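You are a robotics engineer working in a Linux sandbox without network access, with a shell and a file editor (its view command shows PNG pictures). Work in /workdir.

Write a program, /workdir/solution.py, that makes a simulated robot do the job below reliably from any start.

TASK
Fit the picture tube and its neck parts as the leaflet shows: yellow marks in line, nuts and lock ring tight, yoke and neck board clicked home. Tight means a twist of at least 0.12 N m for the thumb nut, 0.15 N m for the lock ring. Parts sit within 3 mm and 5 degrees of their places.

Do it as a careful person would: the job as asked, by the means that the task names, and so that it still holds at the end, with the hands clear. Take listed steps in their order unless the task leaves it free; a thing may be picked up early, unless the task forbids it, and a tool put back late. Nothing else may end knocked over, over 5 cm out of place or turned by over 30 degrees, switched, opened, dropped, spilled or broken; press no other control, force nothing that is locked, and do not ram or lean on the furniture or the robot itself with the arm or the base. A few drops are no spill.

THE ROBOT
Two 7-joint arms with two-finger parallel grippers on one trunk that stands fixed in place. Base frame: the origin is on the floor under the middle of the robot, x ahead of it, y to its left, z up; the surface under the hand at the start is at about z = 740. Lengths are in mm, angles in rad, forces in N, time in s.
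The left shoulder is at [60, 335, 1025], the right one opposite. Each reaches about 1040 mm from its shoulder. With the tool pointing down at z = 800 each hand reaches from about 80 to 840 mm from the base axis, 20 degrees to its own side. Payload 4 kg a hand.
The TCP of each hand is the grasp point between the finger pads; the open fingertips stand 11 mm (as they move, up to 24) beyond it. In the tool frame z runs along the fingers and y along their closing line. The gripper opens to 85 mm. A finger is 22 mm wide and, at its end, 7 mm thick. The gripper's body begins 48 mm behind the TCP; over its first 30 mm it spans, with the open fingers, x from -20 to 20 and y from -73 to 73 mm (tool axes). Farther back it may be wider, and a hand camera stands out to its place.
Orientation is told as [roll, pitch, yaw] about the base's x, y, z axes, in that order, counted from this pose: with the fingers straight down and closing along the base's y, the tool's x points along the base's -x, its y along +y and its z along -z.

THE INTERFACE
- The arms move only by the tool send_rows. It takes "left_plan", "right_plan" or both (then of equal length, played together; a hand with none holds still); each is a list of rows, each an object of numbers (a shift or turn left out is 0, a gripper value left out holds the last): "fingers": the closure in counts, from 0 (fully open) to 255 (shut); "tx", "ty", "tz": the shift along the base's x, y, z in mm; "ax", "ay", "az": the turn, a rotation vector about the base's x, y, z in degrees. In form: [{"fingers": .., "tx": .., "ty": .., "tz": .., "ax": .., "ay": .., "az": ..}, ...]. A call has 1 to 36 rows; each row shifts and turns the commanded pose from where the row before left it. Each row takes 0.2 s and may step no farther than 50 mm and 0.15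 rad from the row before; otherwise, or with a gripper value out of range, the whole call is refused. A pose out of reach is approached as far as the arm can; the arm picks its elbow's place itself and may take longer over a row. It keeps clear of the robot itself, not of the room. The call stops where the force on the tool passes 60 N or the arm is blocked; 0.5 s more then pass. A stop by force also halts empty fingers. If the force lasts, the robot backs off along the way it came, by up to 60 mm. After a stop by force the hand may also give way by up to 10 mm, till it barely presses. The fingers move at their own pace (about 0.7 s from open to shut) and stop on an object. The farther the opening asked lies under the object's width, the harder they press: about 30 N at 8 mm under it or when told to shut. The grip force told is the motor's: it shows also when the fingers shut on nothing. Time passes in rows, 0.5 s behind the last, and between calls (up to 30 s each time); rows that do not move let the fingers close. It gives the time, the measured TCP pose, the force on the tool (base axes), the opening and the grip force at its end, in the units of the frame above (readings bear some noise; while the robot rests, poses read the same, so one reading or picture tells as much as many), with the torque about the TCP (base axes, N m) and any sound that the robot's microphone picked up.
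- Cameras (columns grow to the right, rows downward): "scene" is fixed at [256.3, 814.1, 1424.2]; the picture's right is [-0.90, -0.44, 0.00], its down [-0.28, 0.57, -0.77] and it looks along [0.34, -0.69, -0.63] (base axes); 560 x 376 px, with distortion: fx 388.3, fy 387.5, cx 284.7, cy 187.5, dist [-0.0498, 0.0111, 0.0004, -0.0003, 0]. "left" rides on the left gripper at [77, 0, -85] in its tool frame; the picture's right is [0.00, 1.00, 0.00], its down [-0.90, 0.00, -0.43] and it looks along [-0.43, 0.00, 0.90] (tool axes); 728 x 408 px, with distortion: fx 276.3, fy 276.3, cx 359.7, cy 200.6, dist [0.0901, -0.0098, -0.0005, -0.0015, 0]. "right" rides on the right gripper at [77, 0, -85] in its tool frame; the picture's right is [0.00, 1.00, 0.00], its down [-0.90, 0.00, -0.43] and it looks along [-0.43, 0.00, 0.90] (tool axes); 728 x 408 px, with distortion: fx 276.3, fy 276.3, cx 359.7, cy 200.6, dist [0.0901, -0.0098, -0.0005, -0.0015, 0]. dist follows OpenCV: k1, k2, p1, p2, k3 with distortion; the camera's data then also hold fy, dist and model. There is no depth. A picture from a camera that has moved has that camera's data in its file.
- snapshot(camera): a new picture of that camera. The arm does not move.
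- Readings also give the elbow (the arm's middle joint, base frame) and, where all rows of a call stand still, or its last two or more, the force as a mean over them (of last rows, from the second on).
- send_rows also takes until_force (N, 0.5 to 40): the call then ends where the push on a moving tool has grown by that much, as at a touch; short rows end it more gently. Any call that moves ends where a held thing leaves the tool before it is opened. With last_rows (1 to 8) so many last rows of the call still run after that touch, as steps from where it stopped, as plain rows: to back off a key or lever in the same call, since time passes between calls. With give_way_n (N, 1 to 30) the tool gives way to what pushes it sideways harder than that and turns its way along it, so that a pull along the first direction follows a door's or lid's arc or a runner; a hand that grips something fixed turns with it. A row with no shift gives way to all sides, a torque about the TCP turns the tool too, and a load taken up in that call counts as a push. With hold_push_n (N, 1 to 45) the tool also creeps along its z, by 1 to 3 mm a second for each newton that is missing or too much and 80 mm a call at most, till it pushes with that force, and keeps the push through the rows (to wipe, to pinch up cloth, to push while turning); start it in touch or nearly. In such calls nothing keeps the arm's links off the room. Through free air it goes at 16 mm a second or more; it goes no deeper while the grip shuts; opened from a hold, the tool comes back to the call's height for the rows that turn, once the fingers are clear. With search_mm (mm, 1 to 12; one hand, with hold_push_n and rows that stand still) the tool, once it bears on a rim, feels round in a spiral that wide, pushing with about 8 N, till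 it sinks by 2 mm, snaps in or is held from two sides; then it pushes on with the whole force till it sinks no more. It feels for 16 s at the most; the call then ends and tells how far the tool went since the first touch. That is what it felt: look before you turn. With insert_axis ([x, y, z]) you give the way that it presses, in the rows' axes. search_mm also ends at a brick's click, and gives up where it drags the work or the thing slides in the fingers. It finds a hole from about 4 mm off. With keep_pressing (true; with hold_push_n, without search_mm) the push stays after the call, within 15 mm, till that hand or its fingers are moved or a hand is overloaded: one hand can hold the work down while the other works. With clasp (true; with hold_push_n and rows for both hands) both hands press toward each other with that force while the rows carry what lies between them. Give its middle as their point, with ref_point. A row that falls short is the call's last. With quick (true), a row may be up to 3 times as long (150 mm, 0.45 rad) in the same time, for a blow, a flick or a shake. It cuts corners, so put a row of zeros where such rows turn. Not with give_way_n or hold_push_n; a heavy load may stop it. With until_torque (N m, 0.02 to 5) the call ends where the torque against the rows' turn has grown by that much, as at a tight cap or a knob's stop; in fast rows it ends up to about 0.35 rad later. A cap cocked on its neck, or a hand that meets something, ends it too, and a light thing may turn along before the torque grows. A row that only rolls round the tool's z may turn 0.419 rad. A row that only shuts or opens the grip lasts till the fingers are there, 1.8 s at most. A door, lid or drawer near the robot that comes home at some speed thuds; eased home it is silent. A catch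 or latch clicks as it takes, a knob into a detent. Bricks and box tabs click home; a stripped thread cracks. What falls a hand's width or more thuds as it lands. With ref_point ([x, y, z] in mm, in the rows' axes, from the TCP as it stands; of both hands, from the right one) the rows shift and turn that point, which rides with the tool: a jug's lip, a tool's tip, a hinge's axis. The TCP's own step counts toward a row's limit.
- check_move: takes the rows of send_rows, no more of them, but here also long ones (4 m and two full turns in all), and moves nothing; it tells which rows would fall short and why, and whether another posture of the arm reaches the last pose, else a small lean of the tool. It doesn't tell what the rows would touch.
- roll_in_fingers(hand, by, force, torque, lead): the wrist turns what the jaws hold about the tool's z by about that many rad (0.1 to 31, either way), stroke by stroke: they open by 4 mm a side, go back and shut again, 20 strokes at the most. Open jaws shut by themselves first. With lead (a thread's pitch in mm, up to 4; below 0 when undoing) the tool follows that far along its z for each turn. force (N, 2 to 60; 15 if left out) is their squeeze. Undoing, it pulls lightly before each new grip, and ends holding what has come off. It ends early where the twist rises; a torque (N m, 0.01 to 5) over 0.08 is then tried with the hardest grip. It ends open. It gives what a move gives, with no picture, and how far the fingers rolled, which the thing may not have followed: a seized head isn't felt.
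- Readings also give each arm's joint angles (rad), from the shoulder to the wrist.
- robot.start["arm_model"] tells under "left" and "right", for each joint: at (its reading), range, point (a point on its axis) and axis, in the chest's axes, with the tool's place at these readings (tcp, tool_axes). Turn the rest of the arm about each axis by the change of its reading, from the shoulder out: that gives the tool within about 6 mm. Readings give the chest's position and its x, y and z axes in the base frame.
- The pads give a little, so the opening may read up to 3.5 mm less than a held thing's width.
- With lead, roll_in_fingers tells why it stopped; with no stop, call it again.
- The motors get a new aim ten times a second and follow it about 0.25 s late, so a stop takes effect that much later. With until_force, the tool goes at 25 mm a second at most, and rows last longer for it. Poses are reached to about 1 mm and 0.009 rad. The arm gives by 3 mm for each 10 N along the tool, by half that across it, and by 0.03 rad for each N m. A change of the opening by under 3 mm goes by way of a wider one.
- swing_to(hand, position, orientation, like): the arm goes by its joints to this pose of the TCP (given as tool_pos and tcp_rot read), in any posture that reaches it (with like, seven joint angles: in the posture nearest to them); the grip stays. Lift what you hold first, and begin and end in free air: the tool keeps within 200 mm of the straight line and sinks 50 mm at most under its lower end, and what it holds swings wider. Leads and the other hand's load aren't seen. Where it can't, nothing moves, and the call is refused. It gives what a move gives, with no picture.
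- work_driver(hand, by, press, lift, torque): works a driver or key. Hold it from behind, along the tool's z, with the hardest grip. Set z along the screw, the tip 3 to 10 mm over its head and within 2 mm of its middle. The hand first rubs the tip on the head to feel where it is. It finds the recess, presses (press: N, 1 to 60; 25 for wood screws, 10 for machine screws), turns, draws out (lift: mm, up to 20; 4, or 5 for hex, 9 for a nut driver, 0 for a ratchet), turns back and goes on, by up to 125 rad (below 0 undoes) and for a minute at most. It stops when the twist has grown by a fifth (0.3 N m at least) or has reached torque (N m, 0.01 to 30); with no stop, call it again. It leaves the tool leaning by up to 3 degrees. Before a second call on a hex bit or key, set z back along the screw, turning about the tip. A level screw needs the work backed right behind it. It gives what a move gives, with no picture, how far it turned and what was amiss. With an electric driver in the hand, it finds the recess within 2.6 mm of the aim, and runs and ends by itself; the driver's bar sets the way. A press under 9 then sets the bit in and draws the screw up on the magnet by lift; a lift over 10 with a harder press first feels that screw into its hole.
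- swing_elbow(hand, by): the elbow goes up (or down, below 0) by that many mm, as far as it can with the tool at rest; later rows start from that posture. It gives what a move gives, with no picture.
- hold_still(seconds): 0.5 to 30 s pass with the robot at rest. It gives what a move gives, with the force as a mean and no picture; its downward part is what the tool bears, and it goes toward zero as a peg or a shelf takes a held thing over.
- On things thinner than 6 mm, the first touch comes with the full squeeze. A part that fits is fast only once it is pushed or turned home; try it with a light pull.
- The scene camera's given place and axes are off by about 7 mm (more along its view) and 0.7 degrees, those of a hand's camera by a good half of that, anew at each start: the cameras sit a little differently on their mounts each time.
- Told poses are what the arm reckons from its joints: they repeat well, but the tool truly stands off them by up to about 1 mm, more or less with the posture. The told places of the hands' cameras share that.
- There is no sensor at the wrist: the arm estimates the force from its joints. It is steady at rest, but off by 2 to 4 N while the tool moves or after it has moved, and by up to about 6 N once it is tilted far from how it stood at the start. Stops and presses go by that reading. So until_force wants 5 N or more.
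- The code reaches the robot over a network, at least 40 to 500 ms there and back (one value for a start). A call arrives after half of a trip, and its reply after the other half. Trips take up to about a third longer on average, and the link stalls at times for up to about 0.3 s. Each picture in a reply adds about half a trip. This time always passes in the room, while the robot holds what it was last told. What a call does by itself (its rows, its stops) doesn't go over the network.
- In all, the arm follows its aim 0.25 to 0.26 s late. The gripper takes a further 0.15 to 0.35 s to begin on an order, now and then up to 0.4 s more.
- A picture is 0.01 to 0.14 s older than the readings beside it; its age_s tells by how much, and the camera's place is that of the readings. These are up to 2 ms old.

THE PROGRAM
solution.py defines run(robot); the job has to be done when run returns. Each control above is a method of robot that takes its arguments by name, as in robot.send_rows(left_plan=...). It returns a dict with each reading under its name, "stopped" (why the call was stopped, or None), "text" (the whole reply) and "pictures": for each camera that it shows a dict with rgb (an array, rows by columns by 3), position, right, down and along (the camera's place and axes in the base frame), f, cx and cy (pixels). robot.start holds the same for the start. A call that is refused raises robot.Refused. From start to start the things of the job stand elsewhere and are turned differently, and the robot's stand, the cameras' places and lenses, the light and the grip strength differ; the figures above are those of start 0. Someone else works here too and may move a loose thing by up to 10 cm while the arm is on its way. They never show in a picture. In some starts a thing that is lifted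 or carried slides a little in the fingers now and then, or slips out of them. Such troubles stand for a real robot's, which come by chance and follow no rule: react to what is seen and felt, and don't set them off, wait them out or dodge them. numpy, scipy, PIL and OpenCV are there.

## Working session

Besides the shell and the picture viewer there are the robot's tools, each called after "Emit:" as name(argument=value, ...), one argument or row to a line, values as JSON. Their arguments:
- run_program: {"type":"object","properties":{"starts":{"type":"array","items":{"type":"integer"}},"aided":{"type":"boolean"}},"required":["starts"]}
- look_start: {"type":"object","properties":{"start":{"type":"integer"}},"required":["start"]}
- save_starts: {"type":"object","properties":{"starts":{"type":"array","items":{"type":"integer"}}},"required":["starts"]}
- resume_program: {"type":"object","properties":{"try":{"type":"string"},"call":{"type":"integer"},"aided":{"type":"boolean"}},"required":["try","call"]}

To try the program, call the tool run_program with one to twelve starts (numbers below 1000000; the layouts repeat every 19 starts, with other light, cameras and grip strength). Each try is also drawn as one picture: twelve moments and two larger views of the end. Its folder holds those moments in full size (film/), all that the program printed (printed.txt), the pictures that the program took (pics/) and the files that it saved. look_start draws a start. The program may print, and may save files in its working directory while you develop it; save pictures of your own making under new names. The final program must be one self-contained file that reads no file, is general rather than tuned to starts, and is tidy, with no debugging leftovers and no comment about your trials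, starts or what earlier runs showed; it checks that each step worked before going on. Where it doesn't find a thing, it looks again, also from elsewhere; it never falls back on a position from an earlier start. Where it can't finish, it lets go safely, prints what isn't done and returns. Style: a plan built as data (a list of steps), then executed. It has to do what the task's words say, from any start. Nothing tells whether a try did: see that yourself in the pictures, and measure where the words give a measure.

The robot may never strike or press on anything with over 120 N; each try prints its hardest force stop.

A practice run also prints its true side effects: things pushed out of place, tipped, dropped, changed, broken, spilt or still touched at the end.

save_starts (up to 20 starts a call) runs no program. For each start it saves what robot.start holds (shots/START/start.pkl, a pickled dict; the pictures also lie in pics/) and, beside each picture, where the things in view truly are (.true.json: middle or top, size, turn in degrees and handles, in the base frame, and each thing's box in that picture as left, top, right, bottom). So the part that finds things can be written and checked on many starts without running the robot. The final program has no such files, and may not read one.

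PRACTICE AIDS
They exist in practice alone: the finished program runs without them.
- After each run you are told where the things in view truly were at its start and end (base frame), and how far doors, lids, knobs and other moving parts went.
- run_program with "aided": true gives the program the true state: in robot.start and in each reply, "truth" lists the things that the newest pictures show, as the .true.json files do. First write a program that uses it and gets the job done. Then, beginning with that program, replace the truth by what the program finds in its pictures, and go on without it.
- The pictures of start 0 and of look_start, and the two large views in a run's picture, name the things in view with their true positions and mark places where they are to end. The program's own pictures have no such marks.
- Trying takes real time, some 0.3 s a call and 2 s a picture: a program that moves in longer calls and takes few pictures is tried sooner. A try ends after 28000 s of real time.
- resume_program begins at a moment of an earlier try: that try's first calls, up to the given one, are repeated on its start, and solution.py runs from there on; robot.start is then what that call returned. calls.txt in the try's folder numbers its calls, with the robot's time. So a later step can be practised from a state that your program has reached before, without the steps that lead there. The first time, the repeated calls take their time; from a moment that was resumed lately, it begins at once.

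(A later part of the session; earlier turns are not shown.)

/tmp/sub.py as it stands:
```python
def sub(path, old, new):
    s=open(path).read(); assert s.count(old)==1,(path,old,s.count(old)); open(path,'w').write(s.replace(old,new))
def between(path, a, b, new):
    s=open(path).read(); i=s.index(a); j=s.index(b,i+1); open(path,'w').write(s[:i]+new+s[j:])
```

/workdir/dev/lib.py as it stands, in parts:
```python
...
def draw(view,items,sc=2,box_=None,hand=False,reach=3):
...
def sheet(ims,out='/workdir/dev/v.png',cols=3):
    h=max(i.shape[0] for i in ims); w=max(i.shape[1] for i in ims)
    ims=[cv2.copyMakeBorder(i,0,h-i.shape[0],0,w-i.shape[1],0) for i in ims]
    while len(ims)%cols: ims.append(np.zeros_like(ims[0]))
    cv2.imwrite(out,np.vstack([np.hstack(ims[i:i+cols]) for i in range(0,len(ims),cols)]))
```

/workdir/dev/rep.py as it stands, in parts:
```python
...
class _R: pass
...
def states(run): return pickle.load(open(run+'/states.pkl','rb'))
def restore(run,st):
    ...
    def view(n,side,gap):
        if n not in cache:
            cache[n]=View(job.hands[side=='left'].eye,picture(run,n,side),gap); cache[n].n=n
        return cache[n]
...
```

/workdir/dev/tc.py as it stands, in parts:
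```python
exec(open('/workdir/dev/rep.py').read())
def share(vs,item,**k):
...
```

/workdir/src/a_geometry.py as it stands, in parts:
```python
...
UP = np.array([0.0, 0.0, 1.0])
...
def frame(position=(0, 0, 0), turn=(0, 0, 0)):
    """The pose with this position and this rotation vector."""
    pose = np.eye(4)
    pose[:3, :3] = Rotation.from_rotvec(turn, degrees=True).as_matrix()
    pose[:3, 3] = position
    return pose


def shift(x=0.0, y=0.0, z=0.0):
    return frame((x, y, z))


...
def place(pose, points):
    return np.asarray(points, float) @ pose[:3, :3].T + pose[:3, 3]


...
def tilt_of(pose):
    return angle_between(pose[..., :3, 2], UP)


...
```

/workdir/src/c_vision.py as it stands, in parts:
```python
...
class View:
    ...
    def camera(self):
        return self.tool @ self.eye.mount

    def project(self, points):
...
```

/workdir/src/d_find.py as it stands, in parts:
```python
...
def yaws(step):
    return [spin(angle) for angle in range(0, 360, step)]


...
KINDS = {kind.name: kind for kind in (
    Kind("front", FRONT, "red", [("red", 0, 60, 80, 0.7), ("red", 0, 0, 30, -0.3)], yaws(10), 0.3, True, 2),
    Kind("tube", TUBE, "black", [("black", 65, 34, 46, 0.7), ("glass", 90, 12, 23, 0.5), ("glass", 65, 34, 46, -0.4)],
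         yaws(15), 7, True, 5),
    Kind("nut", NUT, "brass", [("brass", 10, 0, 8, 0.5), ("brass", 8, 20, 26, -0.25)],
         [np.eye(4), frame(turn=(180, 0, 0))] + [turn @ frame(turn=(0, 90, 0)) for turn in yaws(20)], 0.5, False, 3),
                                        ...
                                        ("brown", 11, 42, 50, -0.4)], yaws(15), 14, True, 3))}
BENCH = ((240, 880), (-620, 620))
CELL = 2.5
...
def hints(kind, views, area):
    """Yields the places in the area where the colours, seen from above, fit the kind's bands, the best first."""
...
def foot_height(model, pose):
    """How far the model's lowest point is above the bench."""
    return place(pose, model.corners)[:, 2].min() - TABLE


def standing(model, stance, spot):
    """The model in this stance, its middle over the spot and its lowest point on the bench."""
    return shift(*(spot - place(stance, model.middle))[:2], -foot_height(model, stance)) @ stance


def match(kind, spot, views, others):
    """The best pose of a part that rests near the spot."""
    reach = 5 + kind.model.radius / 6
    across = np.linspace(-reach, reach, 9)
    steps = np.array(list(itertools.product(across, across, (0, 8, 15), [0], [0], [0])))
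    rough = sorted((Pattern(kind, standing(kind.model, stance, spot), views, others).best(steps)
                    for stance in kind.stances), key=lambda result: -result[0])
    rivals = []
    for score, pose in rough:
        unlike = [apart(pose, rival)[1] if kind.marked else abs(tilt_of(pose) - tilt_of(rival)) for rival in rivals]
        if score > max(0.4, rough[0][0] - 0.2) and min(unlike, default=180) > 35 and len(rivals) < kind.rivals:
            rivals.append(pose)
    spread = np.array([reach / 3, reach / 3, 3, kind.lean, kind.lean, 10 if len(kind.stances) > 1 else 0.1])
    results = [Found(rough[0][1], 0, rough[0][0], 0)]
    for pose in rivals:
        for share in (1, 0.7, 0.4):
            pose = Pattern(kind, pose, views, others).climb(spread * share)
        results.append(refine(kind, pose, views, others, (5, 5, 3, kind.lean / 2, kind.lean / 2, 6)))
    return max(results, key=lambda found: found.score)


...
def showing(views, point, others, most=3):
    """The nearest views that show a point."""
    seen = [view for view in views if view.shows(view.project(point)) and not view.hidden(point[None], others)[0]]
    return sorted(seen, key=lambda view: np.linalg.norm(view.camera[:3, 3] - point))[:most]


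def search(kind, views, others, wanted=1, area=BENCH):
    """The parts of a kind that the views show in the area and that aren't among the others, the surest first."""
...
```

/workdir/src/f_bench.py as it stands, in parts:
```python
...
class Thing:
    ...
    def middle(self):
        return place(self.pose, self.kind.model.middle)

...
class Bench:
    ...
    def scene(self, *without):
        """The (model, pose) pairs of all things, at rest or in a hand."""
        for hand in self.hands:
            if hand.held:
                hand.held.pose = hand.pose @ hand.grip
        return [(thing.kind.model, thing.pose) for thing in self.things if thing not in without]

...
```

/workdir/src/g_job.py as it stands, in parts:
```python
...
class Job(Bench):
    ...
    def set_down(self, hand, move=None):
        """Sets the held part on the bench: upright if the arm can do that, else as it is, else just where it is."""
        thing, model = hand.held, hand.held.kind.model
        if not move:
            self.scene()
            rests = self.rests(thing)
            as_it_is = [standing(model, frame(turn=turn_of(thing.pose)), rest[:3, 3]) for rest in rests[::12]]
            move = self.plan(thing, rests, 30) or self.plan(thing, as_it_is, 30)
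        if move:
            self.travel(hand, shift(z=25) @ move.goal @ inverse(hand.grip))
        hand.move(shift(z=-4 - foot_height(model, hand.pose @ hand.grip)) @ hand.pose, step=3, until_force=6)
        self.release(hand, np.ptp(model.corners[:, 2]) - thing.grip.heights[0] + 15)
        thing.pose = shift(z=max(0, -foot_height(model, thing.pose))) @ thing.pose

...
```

Emit:
run_program(
  starts=[38,40,42,43,45,46],
  aided=true,
)

```text
start 38: the program ran to its end; ended at 449 s after 185 calls; force stops 0; side effects: none; picture: runs/022_start38/film.png
truly, at the start (base frame, mm): television front middle [574.0, 56.0, 760.0], turned 148.0 degrees; picture tube middle [696.0, 385.0, 846.0], turned 148.0 degrees; purple magnet ring middle [541.0, -156.0, 758.0], turned 80.0 degrees; purple magnet ring middle [599.0, -254.0, 758.0], turned -100.0 degrees; white magnet ring middle [480.0, -156.0, 758.0], turned 92.0 degrees; white magnet ring middle [540.0, -254.0, 758.0], turned -88.0 degrees; green magnet ring middle [481.0, -254.0, 758.0], turned -76.0 degrees; green magnet ring middle [599.0, -156.0, 758.0], turned 104.0 degrees; thumb nut middle [461.0, 465.0, 749.0], turned -14.0 degrees; thumb nut middle [423.0, 331.0, 749.0], turned -141.0 degrees; thumb nut middle [467.0, 397.0, 749.0], turned -43.0 degrees; thumb nut middle [790.0, 227.0, 749.0], turned 45.0 degrees; deflection yoke middle [799.0, -47.0, 777.0], turned 39.0 degrees; lock ring middle [720.0, -165.0, 754.0], turned 66.0 degrees; neck board middle [624.0, -364.0, 754.0], turned -42.0 degrees; ring board middle [610.0, -205.0, 749.0], turned -90.0 degrees
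truly, at the end (base frame, mm): television front middle [574.0, 56.0, 760.0], turned 148.0 degrees; picture tube middle [596.0, 42.0, 839.0], turned 148.0 degrees; purple magnet ring middle [558.0, -99.0, 747.0], turned 124.0 degrees; purple magnet ring middle [599.0, -254.0, 758.0], turned -100.0 degrees; white magnet ring middle [479.0, -156.0, 758.0], turned 89.0 degrees; white magnet ring middle [540.0, -254.0, 758.0], turned -88.0 degrees; green magnet ring middle [481.0, -254.0, 758.0], turned -76.0 degrees; green magnet ring middle [601.0, -155.0, 758.0], turned 97.0 degrees; thumb nut middle [461.0, 465.0, 749.0], turned -14.0 degrees; thumb nut middle [412.0, 323.0, 747.0], turned -72.0 degrees; thumb nut middle [507.0, 286.0, 757.0], turned -52.0 degrees; thumb nut middle [597.0, 180.0, 749.0], turned 121.0 degrees; deflection yoke middle [772.0, -43.0, 777.0], turned 49.0 degrees; lock ring middle [884.0, -234.0, 760.0], turned 130.0 degrees; neck board middle [693.0, -386.0, 756.0], turned 167.0 degrees; ring board middle [610.0, -205.0, 749.0], turned -90.0 degrees
yoke h207 [('tilt', 0, [740.0, 814.0], 'd19')]
neck board h211 [('tilt', 137, [729.0, 784.0], 'd89')]
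lock ring h217 [('tilt', 89, [736.0, 785.0], 'd375')]
nut h150 [('tilt', 180, [740.0, 758.0], 'd155')]
nut h120 [('tilt', 90, [737.0, 758.0], 'd93')]
nut h60 [('tilt', 0, [748.0, 766.0], 'd74')]
purple ring h216 [('tilt', 12, [738.0, 755.0], 'd44')]
white ring h201 [('tilt', 0, [756.0, 760.0], 'd1')]
green ring h216 [('tilt', 0, [756.0, 760.0], 'd50')]
calls 185 time 447.9 cpu 48

start 40: the program ran to its end; ended at 365 s after 181 calls; force stops 0; side effects: none; picture: runs/022_start40/film.png
truly, at the start (base frame, mm): television front middle [578.0, -117.0, 760.0], turned 1.0 degrees; picture tube middle [677.0, 304.0, 846.0], turned -24.0 degrees; purple magnet ring middle [491.0, -256.0, 758.0], turned 80.0 degrees; purple magnet ring middle [549.0, -354.0, 758.0], turned -100.0 degrees; white magnet ring middle [430.0, -256.0, 758.0], turned 92.0 degrees; white magnet ring middle [490.0, -354.0, 758.0], turned -88.0 degrees; green magnet ring middle [431.0, -354.0, 758.0], turned -76.0 degrees; green magnet ring middle [549.0, -256.0, 758.0], turned 104.0 degrees; thumb nut middle [674.0, 183.0, 757.0], turned -156.0 degrees; thumb nut middle [647.0, 4.0, 749.0], turned 139.0 degrees; thumb nut middle [585.0, 64.0, 749.0], turned -83.0 degrees; thumb nut middle [379.0, 170.0, 749.0], turned -47.0 degrees; deflection yoke middle [640.0, -467.0, 777.0], turned -129.0 degrees; lock ring middle [514.0, 65.0, 746.0], turned 101.0 degrees; neck board middle [686.0, -309.0, 762.0], turned -101.0 degrees; red loom middle [670.0, -586.0, 743.0]
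truly, at the end (base frame, mm): television front middle [578.0, -117.0, 760.0], turned 1.0 degrees; picture tube middle [552.0, -117.0, 839.0], turned 1.0 degrees; purple magnet ring middle [558.0, -116.0, 847.0], turned 19.0 degrees; purple magnet ring middle [542.0, -389.0, 765.0], turned 70.0 degrees; white magnet ring middle [430.0, -255.0, 758.0], turned 92.0 degrees; white magnet ring middle [490.0, -354.0, 758.0], turned -88.0 degrees; green magnet ring middle [431.0, -354.0, 758.0], turned -76.0 degrees; green magnet ring middle [549.0, -256.0, 758.0], turned 102.0 degrees; thumb nut middle [667.0, -46.0, 753.0], turned 75.0 degrees; thumb nut middle [637.0, -36.0, 769.0], turned 149.0 degrees; thumb nut middle [546.0, -23.0, 749.0], turned -48.0 degrees; thumb nut middle [379.0, 170.0, 749.0], turned -47.0 degrees; deflection yoke middle [533.0, -419.0, 765.0], turned 21.0 degrees; lock ring middle [515.0, 65.0, 746.0], turned 97.0 degrees; neck board middle [657.0, -272.0, 762.0], turned -73.0 degrees; ring board middle [560.0, -305.0, 749.0], turned -90.0 degrees
yoke h210 [('tilt', 96, [721.0, 810.0], 'd108')]
neck board h211 [('tilt', 0, [748.0, 776.0], 'd35')]
lock ring h162 [('tilt', 0, [740.0, 752.0], 'd1')]
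nut h61 [('tilt', 0, [760.0, 778.0], 'd18')]
nut h150 [('tilt', 0, [740.0, 758.0], 'd68')]
nut h120 [('tilt', 180, [744.0, 762.0], 'd111')]
purple ring h202 [('tilt', 139, [742.0, 788.0], 'd273')]
white ring h175 [('tilt', 0, [756.0, 760.0], 'd2')]
green ring h187 [('tilt', 0, [756.0, 760.0], 'd1')]
calls 181 time 364.7 cpu 40

start 42: the program ran to its end; ended at 396 s after 181 calls; force stops 0; side effects: none; picture: runs/022_start42/film.png
truly, at the start (base frame, mm): television front middle [520.0, 30.0, 760.0], turned -89.0 degrees; picture tube middle [572.0, 307.0, 846.0], turned -78.0 degrees; purple magnet ring middle [387.0, -216.0, 758.0], turned 83.0 degrees; purple magnet ring middle [451.0, -312.0, 758.0], turned -97.0 degrees; white magnet ring middle [326.0, -220.0, 758.0], turned 95.0 degrees; white magnet ring middle [392.0, -315.0, 758.0], turned -85.0 degrees; green magnet ring middle [333.0, -319.0, 758.0], turned -73.0 degrees; green magnet ring middle [445.0, -213.0, 758.0], turned 107.0 degrees; thumb nut middle [321.0, 295.0, 749.0], turned 8.0 degrees; thumb nut middle [367.0, 124.0, 749.0], turned -51.0 degrees; thumb nut middle [392.0, 30.0, 749.0], turned 24.0 degrees; thumb nut middle [420.0, 210.0, 757.0], turned -32.0 degrees; deflection yoke middle [546.0, -216.0, 785.0], turned -14.0 degrees; lock ring middle [652.0, -46.0, 746.0], turned 42.0 degrees; neck board middle [581.0, -337.0, 762.0], turned 28.0 degrees; red loom middle [570.0, -536.0, 743.0]
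truly, at the end (base frame, mm): television front middle [520.0, 30.0, 760.0], turned -89.0 degrees; picture tube middle [520.0, 55.0, 839.0], turned -89.0 degrees; purple magnet ring middle [472.0, -66.0, 748.0], turned -50.0 degrees; purple magnet ring middle [451.0, -312.0, 758.0], turned -97.0 degrees; white magnet ring middle [510.0, -35.0, 747.0], turned 7.0 degrees; white magnet ring middle [392.0, -315.0, 758.0], turned -85.0 degrees; green magnet ring middle [333.0, -319.0, 758.0], turned -73.0 degrees; green magnet ring middle [446.0, -214.0, 758.0], turned 107.0 degrees; thumb nut middle [321.0, 295.0, 749.0], turned 8.0 degrees; thumb nut middle [379.0, 129.0, 749.0], turned -67.0 degrees; thumb nut middle [513.0, -66.0, 751.0], turned -26.0 degrees; thumb nut middle [355.0, 182.0, 749.0], turned 119.0 degrees; deflection yoke middle [633.0, -187.0, 765.0], turned 173.0 degrees; lock ring middle [650.0, -47.0, 746.0], turned 52.0 degrees; neck board middle [567.0, -340.0, 762.0], turned 41.0 degrees; ring board middle [459.0, -262.0, 749.0], turned -87.0 degrees
yoke h210 [('tilt', 109, [714.0, 816.0], 'd96')]
neck board h211 [('tilt', 0, [748.0, 776.0], 'd52')]
lock ring h189 [('tilt', 0, [740.0, 752.0], 'd2')]
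nut h120 [('tilt', 90, [741.0, 762.0], 'd85')]
nut h60 [('tilt', 0, [740.0, 758.0], 'd76')]
nut h90 [('tilt', 180, [740.0, 758.0], 'd176')]
purple ring h217 [('tilt', 176, [744.0, 752.0], 'd14')]
white ring h201 [('tilt', 178, [743.0, 750.0], 'd96')]
green ring h216 [('tilt', 0, [756.0, 760.0], 'd28')]
calls 181 time 395.5 cpu 42

start 43: the program ran to its end; ended at 385 s after 170 calls; force stops 0; side effects: none; picture: runs/022_start43/film.png
truly, at the start (base frame, mm): television front middle [568.0, -23.0, 760.0], turned 83.0 degrees; picture tube middle [586.0, 323.0, 844.0], turned -18.0 degrees; purple magnet ring middle [445.0, -252.0, 758.0], turned 79.0 degrees; purple magnet ring middle [502.0, -351.0, 758.0], turned -101.0 degrees; white magnet ring middle [384.0, -251.0, 758.0], turned 91.0 degrees; white magnet ring middle [443.0, -351.0, 758.0], turned -89.0 degrees; green magnet ring middle [384.0, -350.0, 758.0], turned -77.0 degrees; green magnet ring middle [503.0, -253.0, 758.0], turned 103.0 degrees; thumb nut middle [420.0, 42.0, 749.0], turned -27.0 degrees; thumb nut middle [433.0, 99.0, 749.0], turned 166.0 degrees; thumb nut middle [410.0, -17.0, 749.0], turned 99.0 degrees; thumb nut middle [440.0, 373.0, 749.0], turned -95.0 degrees; deflection yoke middle [590.0, -223.0, 785.0], turned -31.0 degrees; lock ring middle [708.0, -77.0, 746.0], turned -106.0 degrees; neck board middle [546.0, -441.0, 754.0], turned -47.0 degrees; tube board middle [520.0, 230.0, 747.0], turned -90.0 degrees
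truly, at the end (base frame, mm): television front middle [568.0, -23.0, 760.0], turned 83.0 degrees; picture tube middle [565.0, -47.0, 839.0], turned 83.0 degrees; purple magnet ring middle [444.0, -252.0, 758.0], turned 72.0 degrees; purple magnet ring middle [502.0, -351.0, 758.0], turned -101.0 degrees; white magnet ring middle [430.0, -205.0, 748.0], turned 26.0 degrees; white magnet ring middle [443.0, -351.0, 758.0], turned -89.0 degrees; green magnet ring middle [384.0, -350.0, 758.0], turned -77.0 degrees; green magnet ring middle [504.0, -252.0, 758.0], turned 104.0 degrees; thumb nut middle [389.0, 51.0, 749.0], turned -129.0 degrees; thumb nut middle [442.0, 96.0, 749.0], turned 168.0 degrees; thumb nut middle [435.0, -1.0, 749.0], turned 129.0 degrees; deflection yoke middle [564.0, -215.0, 771.0], turned 8.0 degrees; lock ring middle [708.0, -76.0, 746.0], turned -99.0 degrees; neck board middle [545.0, -440.0, 754.0], turned -47.0 degrees; ring board middle [514.0, -302.0, 749.0], turned -91.0 degrees; pilot bulb middle [600.0, 460.0, 765.0], turned -90.0 degrees
yoke h210 [('tilt', 88, [728.0, 813.0], 'd91')]
neck board h212 [('tilt', 0, [740.0, 768.0], 'd44')]
lock ring h218 [('tilt', 0, [740.0, 752.0], 'd28')]
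nut h60 [('tilt', 0, [740.0, 758.0], 'd85')]
nut h167 [('tilt', 180, [740.0, 758.0], 'd33')]
nut h60 [('tilt', 0, [740.0, 758.0], 'd73')]
purple ring h218 [('tilt', 0, [756.0, 760.0], 'd28')]
white ring h202 [('tilt', 19, [736.0, 760.0], 'd16')]
green ring h187 [('tilt', 0, [756.0, 760.0], 'd0')]
calls 170 time 384.8 cpu 43

start 45: the program ran to its end; ended at 400 s after 178 calls; force stops 0; side effects: none; picture: runs/022_start45/film.png
truly, at the start (base frame, mm): television front middle [495.0, 4.0, 760.0], turned 100.0 degrees; picture tube middle [596.0, 375.0, 843.0], turned 84.0 degrees; purple magnet ring middle [441.0, -206.0, 758.0], turned 80.0 degrees; purple magnet ring middle [499.0, -304.0, 758.0], turned -100.0 degrees; white magnet ring middle [380.0, -206.0, 758.0], turned 92.0 degrees; white magnet ring middle [440.0, -304.0, 758.0], turned -88.0 degrees; green magnet ring middle [381.0, -304.0, 758.0], turned -76.0 degrees; green magnet ring middle [499.0, -206.0, 758.0], turned 104.0 degrees; thumb nut middle [364.0, -1.0, 749.0], turned -41.0 degrees; thumb nut middle [665.0, 198.0, 757.0], turned 32.0 degrees; thumb nut middle [446.0, 443.0, 749.0], turned -179.0 degrees; thumb nut middle [487.0, 258.0, 757.0], turned 0.0 degrees; deflection yoke middle [685.0, -157.0, 781.0], turned -171.0 degrees; lock ring middle [563.0, -378.0, 746.0], turned 9.0 degrees; neck board middle [428.0, -413.0, 754.0], turned 80.0 degrees; ring board middle [510.0, -255.0, 749.0], turned -90.0 degrees
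truly, at the end (base frame, mm): television front middle [495.0, 4.0, 760.0], turned 100.0 degrees; picture tube middle [501.0, -21.0, 839.0], turned 100.0 degrees; purple magnet ring middle [446.0, -157.0, 748.0], turned 34.0 degrees; purple magnet ring middle [499.0, -304.0, 758.0], turned -100.0 degrees; white magnet ring middle [389.0, -214.0, 758.0], turned 78.0 degrees; white magnet ring middle [440.0, -304.0, 758.0], turned -88.0 degrees; green magnet ring middle [381.0, -304.0, 758.0], turned -76.0 degrees; green magnet ring middle [499.0, -206.0, 758.0], turned 101.0 degrees; thumb nut middle [355.0, 8.0, 747.0], turned -87.0 degrees; thumb nut middle [663.0, 148.0, 749.0], turned 119.0 degrees; thumb nut middle [446.0, 443.0, 749.0], turned -179.0 degrees; deflection yoke middle [743.0, -202.0, 762.0], turned -104.0 degrees; lock ring middle [525.0, -162.0, 753.0], turned -12.0 degrees; neck board middle [427.0, -414.0, 754.0], turned 86.0 degrees; ring board middle [510.0, -255.0, 749.0], turned -90.0 degrees; pilot bulb middle [600.0, 510.0, 765.0], turned -90.0 degrees
yoke h206 [('tilt', 103, [714.0, 810.0], 'd77')]
neck board h211 [('tilt', 0, [740.0, 768.0], 'd3')]
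lock ring h217 [('tilt', 157, [738.0, 768.0], 'd116')]
nut h60 [('tilt', 90, [737.0, 758.0], 'd79')]
nut h135 [('tilt', 90, [741.0, 762.0], 'd58')]
nut h59 [('tilt', 180, [740.0, 758.0], 'd110')]
purple ring h215 [('tilt', 18, [736.0, 759.0], 'd13')]
white ring h203 [('tilt', 21, [745.0, 772.0], 'd21')]
green ring h217 [('tilt', 0, [756.0, 760.0], 'd28')]
calls 178 time 399.9 cpu 44

start 46: the program ran to its end; ended at 351 s after 177 calls; force stops 0; side effects: none; picture: runs/022_start46/film.png
truly, at the start (base frame, mm): television front middle [577.0, 35.0, 760.0], turned -175.0 degrees; picture tube middle [616.0, 237.0, 843.0], turned 17.0 degrees; purple magnet ring middle [441.0, -156.0, 758.0], turned 80.0 degrees; purple magnet ring middle [499.0, -254.0, 758.0], turned -100.0 degrees; white magnet ring middle [380.0, -156.0, 758.0], turned 92.0 degrees; white magnet ring middle [440.0, -254.0, 758.0], turned -88.0 degrees; green magnet ring middle [381.0, -254.0, 758.0], turned -76.0 degrees; green magnet ring middle [499.0, -156.0, 758.0], turned 104.0 degrees; thumb nut middle [398.0, 99.0, 749.0], turned -84.0 degrees; thumb nut middle [348.0, 362.0, 749.0], turned -28.0 degrees; thumb nut middle [355.0, -34.0, 749.0], turned -138.0 degrees; thumb nut middle [394.0, 414.0, 757.0], turned 124.0 degrees; deflection yoke middle [642.0, -293.0, 785.0], turned 90.0 degrees; lock ring middle [715.0, -124.0, 746.0], turned 75.0 degrees; neck board middle [445.0, -355.0, 754.0], turned -62.0 degrees; ring board middle [510.0, -205.0, 749.0], turned -90.0 degrees
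truly, at the end (base frame, mm): television front middle [577.0, 35.0, 760.0], turned -175.0 degrees; picture tube middle [602.0, 37.0, 839.0], turned -175.0 degrees; purple magnet ring middle [442.0, -158.0, 759.0], turned 78.0 degrees; purple magnet ring middle [499.0, -254.0, 758.0], turned -100.0 degrees; white magnet ring middle [380.0, -156.0, 758.0], turned 89.0 degrees; white magnet ring middle [440.0, -254.0, 758.0], turned -88.0 degrees; green magnet ring middle [381.0, -254.0, 758.0], turned -76.0 degrees; green magnet ring middle [600.0, 41.0, 859.0], turned 87.0 degrees; thumb nut middle [518.0, 12.0, 751.0], turned -115.0 degrees; thumb nut middle [506.0, 144.0, 747.0], turned -168.0 degrees; thumb nut middle [550.0, 264.0, 761.0], turned -48.0 degrees; thumb nut middle [394.0, 414.0, 757.0], turned 124.0 degrees; deflection yoke middle [639.0, -293.0, 785.0], turned 86.0 degrees; lock ring middle [602.0, 39.0, 851.0], turned 80.0 degrees; neck board middle [445.0, -355.0, 754.0], turned -62.0 degrees; picture tube leaflet middle [895.0, 79.0, 873.0], turned -87.0 degrees
yoke h210 [('tilt', 0, [748.0, 822.0], 'd51')]
neck board h163 [('tilt', 0, [740.0, 768.0], 'd1')]
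lock ring h201 [('tilt', 9, [841.0, 861.0], 'd1')]
nut h82 [('tilt', 90, [741.0, 762.0], 'd45')]
nut h181 [('tilt', 90, [751.0, 772.0], 'd191')]
nut h60 [('tilt', 90, [737.0, 758.0], 'd50')]
purple ring h216 [('tilt', 7, [754.0, 765.0], 'd17')]
white ring h175 [('tilt', 0, [756.0, 760.0], 'd1')]
green ring h202 [('tilt', 7, [853.0, 865.0], 'd2')]
calls 177 time 350.9 cpu 38
```

```bash
cd /workdir; python3 - <<'E'
exec(open('/tmp/sub.py').read())
sub('src/d_find.py','''BENCH = ((240, 880), (-620, 620))''','''

def fallen(name, band, tilts, step, roll_step=360):
    """A kind of part as it may lie after a fall: also at these tilts, any way round."""
    kind = KINDS[name]
    stances = [turn @ frame(turn=(0, tilt, 0)) @ roll for tilt in tilts for turn in yaws(step) for roll in yaws(roll_step)]
    beyond = (band[0], band[1], 1.6 * band[3], 1.6 * band[3] + 8, -0.4)
    return kind._replace(bands=[band, beyond], stances=kind.stances + stances, lean=12, rivals=5)


FALLEN = {kind.name: kind for kind in (
    KINDS["front"],
    fallen("tube", ("black", 65, 20, 46, 0.7), (18,), 60, 30),
    fallen("nut", ("brass", 10, 0, 9, 0.5), (45, 135), 30),
    fallen("yoke", ("copper", 25, 0, 28, 0.25), (35, 100), 30, 90),
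    *[fallen(colour + " ring", (colour, 10, 0, 22, 0.3), (25, 55), 60, 30) for colour in ("purple", "white", "green")],
    fallen("lock ring", ("pitch", 10, 0, 20, 0.3), (30, 60, 90), 30),
    fallen("neck board", ("brown", 14, 0, 25, 0.3), (45, 90, 140), 45, 90))}
BENCH = ((240, 880), (-620, 620))''')
sub('src/d_find.py','''def standing(model, stance, spot):
    """The model in this stance, its middle over the spot and its lowest point on the bench."""
    return shift(*(spot - place(stance, model.middle))[:2], -foot_height(model, stance)) @ stance
''','''def standing(kind, stance, spot):
    """A part in this stance, the middle of its telling colour over the spot and its lowest point on the bench."""
    heights = [solid.middle[2] for solid in kind.model.solids if solid.colour == kind.colour] or kind.model.middle[2:]
    heart = place(stance, (*kind.model.middle[:2], np.mean(heights)))
    return shift(*(spot - heart)[:2], -foot_height(kind.model, stance)) @ stance
''')
sub('src/d_find.py','standing(kind.model, stance, spot)','standing(kind, stance, spot)')
sub('src/g_job.py','standing(model, frame(','standing(thing.kind, frame(')
E
cat > dev/tf.py <<'E'
exec(open('/workdir/dev/rep.py').read())
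name=sys.argv[1]; ims=[]; out={}
only=[int(a) for a in sys.argv[2:]]
k=-1
for run in sorted(glob.glob('/workdir/runs/022*')):
    for st in states(run):
        if st['tag']!='drop' or name not in st['part']: continue
        k+=1
        if only and k not in only: continue
        got=[t for *_,new in st['views'] for t in new]
        job=restore(run,st); views=[job.view(*v[:3]) for v in st['views']]
        t0=time.time(); f=search(FALLEN[st['part']],views,job.scene(),1,[(c-230,c+230) for c in st['at'][:2]]); dt=time.time()-t0
        T=got[-1] if got else None; kind=FALLEN[st['part']]
        s='%2d %s %-11s true %s t%s '%(k,run[-2:],st['part'],T and np.array(T['centre'],int),T and T['tilt'])
        if f:
            m=place(f[0].pose,kind.model.middle); s+='| sc %.2f c%.2f e%.2f tilt %.0f err %s n%d'%(f[0].score,f[0].colours,f[0].edges,tilt_of(f[0].pose),(m-T['centre']).round(1) if T else m,len(f))
            out[(run,st['n'])]=f[0].pose
        print(s,'%.0fs'%dt,flush=True)
        if T:
            c=np.array(T['centre'],float); v=(showing(views,c,job.scene())+views)[0]; p=v.project(c); r=kind.model.radius*276/np.linalg.norm(v.camera[:3,3]-c)+12
            b=[int(np.clip(p[0]-r,0,700)),int(np.clip(p[1]-r,0,380))]; b+= [min(728,int(b[0]+2*r)),min(408,int(b[1]+2*r))]
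            im=draw(v,[(kind.model,f[0].pose)] if f else [],sc=200,box_=b).copy(); cv2.putText(im,str(k),(3,14),0,.5,(255,255,255)); ims.append(im)
sheet(ims,cols=6); pickle.dump(out,open('/tmp/fallen_%s.pkl'%name.replace(' ','_'),'wb'))
E
(python3 dev/tf.py yoke; python3 dev/tf.py board;  python3 dev/tf.py lock) > /tmp/a.txt 2>&1 & python3 dev/tf.py nut; wait; cat /tmp/a.txt
```

```text
 0 38 nut         true [597 180 749] t180 | sc 0.94 c0.94 e1.00 tilt 180 err [-1.8 -1.9  0.7] n1 1s
 1 38 nut         true [412 323 747] t90 | sc 0.85 c0.89 e0.92 tilt 90 err [-1.6 -0.8  1.2] n2 1s
 2 38 nut         true [507 286 757] t0 | sc 0.91 c0.93 e0.97 tilt 0 err [-1.3 -0.4 -2.3] n1 1s
 3 40 nut         true [637 -36 769] t0 | sc 0.93 c0.95 e0.95 tilt 10 err [ 2.5 -0.5 -0.7] n1 1s
 4 40 nut         true [546 -23 749] t0 | sc 0.94 c0.96 e0.97 tilt 0 err [ 1.6 -0.1  0. ] n1 1s
 5 40 nut         true [667 -46 753] t180 | sc 0.97 c0.97 e1.00 tilt 149 err [-29.6  16.2  12.8] n1 1s
 6 42 nut         true [513 -66 751] t90 | sc 0.75 c0.83 e0.80 tilt 90 err [-1.3 -0.9 -1.6] n2 1s
 7 42 nut         true [379 129 749] t0 | sc 0.77 c0.83 e0.85 tilt 174 err [-1.2 -0.1  4. ] n1 1s
 8 42 nut         true [355 182 749] t180 | sc 0.89 c0.91 e0.96 tilt 0 err [ 22.9 -53.2   0. ] n1 1s
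 9 43 nut         true [435  -1 749] t0 | sc 0.88 c0.89 e0.98 tilt 0 err [ 0.6 -1.   0. ] n1 1s
10 43 nut         true [389  51 749] t180 | sc 0.95 c0.95 e0.98 tilt 8 err [1.8 0.2 0.8] n1 1s
11 43 nut         true [442  96 749] t0 | sc 0.93 c0.93 e1.00 tilt 0 err [0.7 0.  0. ] n1 1s
12 45 nut         true [355   8 747] t90 | sc 0.87 c0.88 e0.98 tilt 90 err [-0.3  0.4  1.2] n2 1s
13 45 nut         true [509  71 751] t90 | sc 0.87 c0.97 e0.78 tilt 101 err [-151.1  -63.6   -1.3] n1 0s
14 45 nut         true [663 148 749] t180 | sc 0.91 c0.98 e0.87 tilt 0 err [-0.2 -0.2  0. ] n1 1s
15 46 nut         true [518  12 751] t90 | sc 0.68 c0.77 e0.76 tilt 101 err [-0.1 -0.8  0.3] n1 7s
16 46 nut         true [550 264 761] t90 | sc 0.64 c0.70 e0.83 tilt 107 err [ -34.3 -252.9  -10.6] n3 7s
17 46 nut         true [506 144 747] t90 | sc 0.85 c0.93 e0.83 tilt 90 err [0.1 0.1 1.2] n1 1s
 0 38 yoke        true [772 -43 777] t0 | sc 0.92 c0.93 e0.99 tilt 0 err [ 0.2  0.7 -0.2] n1 5s
 1 40 yoke        true [ 533 -419  765] t96 | sc 0.57 c0.71 e0.61 tilt 96 err [ 1.  -0.5  1.1] n1 9s
 2 42 yoke        true [ 633 -187  765] t109 | sc 0.83 c0.85 e0.96 tilt 109 err [-1.  -0.7  2.3] n1 3s
 3 43 yoke        true [ 564 -215  771] t88 | sc 0.89 c0.92 e0.93 tilt 87 err [ 0.6 -0.1  0.2] n1 2s
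 4 45 yoke        true [ 743 -202  762] t103 | sc 0.78 c0.80 e0.95 tilt 103 err [-0.4  1.3  0. ] n1 4s
 5 46 yoke        true [ 639 -293  785] t0  8s
 0 38 neck board  true [ 693 -386  756] t137 | sc 0.89 c0.94 e0.91 tilt 136 err [0.6 0.5 5.8] n1 2s
 1 40 neck board  true [ 657 -272  762] t0 | sc 0.94 c0.96 e0.97 tilt 0 err [ 1.  -0.5 -0.5] n1 3s
 2 42 neck board  true [ 567 -340  762] t0 | sc 0.95 c0.96 e0.98 tilt 0 err [-0.4  0.2 -0.8] n1 1s
 3 43 neck board  true [ 545 -440  754] t0 | sc 0.96 c0.97 e0.98 tilt 0 err [ 1.1 -0.5 -0.1] n1 1s
 4 45 neck board  true [ 427 -414  754] t0 | sc 0.93 c0.95 e0.95 tilt 0 err [-0.1  0.8 -0.1] n1 2s
 5 46 neck board  true [ 445 -355  754] t0 | sc 0.87 c0.89 e0.95 tilt 0 err [-0.4 -0.8 -0.1] n1 2s
 0 38 lock ring   true [ 884 -234  760] t89 | sc 0.64 c0.84 e0.52 tilt 19 err [-111.9  194.6    8.7] n1 2s
 1 40 lock ring   true [515  65 746] t0 | sc 0.82 c0.88 e0.88 tilt 0 err [ 1.1 -0.1 -0.1] n1 1s
 2 42 lock ring   true [650 -47 746] t0 | sc 0.74 c0.87 e0.69 tilt 90 err [124.5 -70.6  14.2] n1 0s
 3 43 lock ring   true [708 -76 746] t0 | sc 0.85 c0.91 e0.86 tilt 0 err [ 1.4 -0.1 -0.1] n1 1s
 4 45 lock ring   true [ 525 -162  753] t157 | sc 0.73 c0.82 e0.77 tilt 21 err [-0.5  0.9 -0.2] n1 1s
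 5 46 lock ring   true [601  39 851] t9  3s
```

```bash
cd /workdir; cat > /tmp/t.py <<'E'
exec(open('/workdir/dev/rep.py').read())
ims=[]
for run,part in (('022_start46','yoke'),('022_start42','lock ring')):
    run='/workdir/runs/'+run
    st=[s for s in states(run) if s['tag']=='drop' and s['part']==part][0]
    job=restore(run,st); views=[job.view(*v[:3]) for v in st['views']]; area=[(c-230,c+230) for c in st['at'][:2]]
    print([h[:2] for h in itertools.islice(hints(FALLEN[part],views,area),8)],st['at'])
    f=search(FALLEN[part],views,job.scene(),1,area)
    for v in views: ims.append(draw(v,[(KINDS[part].model,x.pose) for x in f],sc=1,box_=[0,0,728,408]))
    if part=='yoke':
        print(search(KINDS[part],views,job.scene(),1,area)[0][1:]); sp=np.array([639,-293,744.]); near=showing(views,sp+37*UP,job.scene()); print(len(near),match(FALLEN[part],sp,near,job.scene())[1:])
sheet(ims,cols=2)
E
python3 /tmp/t.py
```

```text
[array([822.7 , -14.26]), array([ 690.2 , -364.26]), array([810.2 , -89.26]), array([ 457.7 , -346.76]), array([ 702.7 , -186.76]), array([ 782.7 , -369.26]), array([857.7 , -14.26]), array([845.2 , -86.76])] [ 635.2  -241.76  987.06]
(np.float64(0.7839692483290868), np.float64(0.8433785078607116), np.float64(0.8591160220994475))
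2 (np.float64(0.7887068474803806), np.float64(0.8456238364738101), np.float64(0.8653846153846154))
[array([ 785.63, -122.91]), array([545.63,  49.59]), array([648.13, -47.91]), array([560.63,  57.09]), array([550.63,  27.09]), array([ 800.63, -115.41]), array([560.63,  39.59]), array([775.63, -92.91])] [650.63 -45.41 935.3 ]
```

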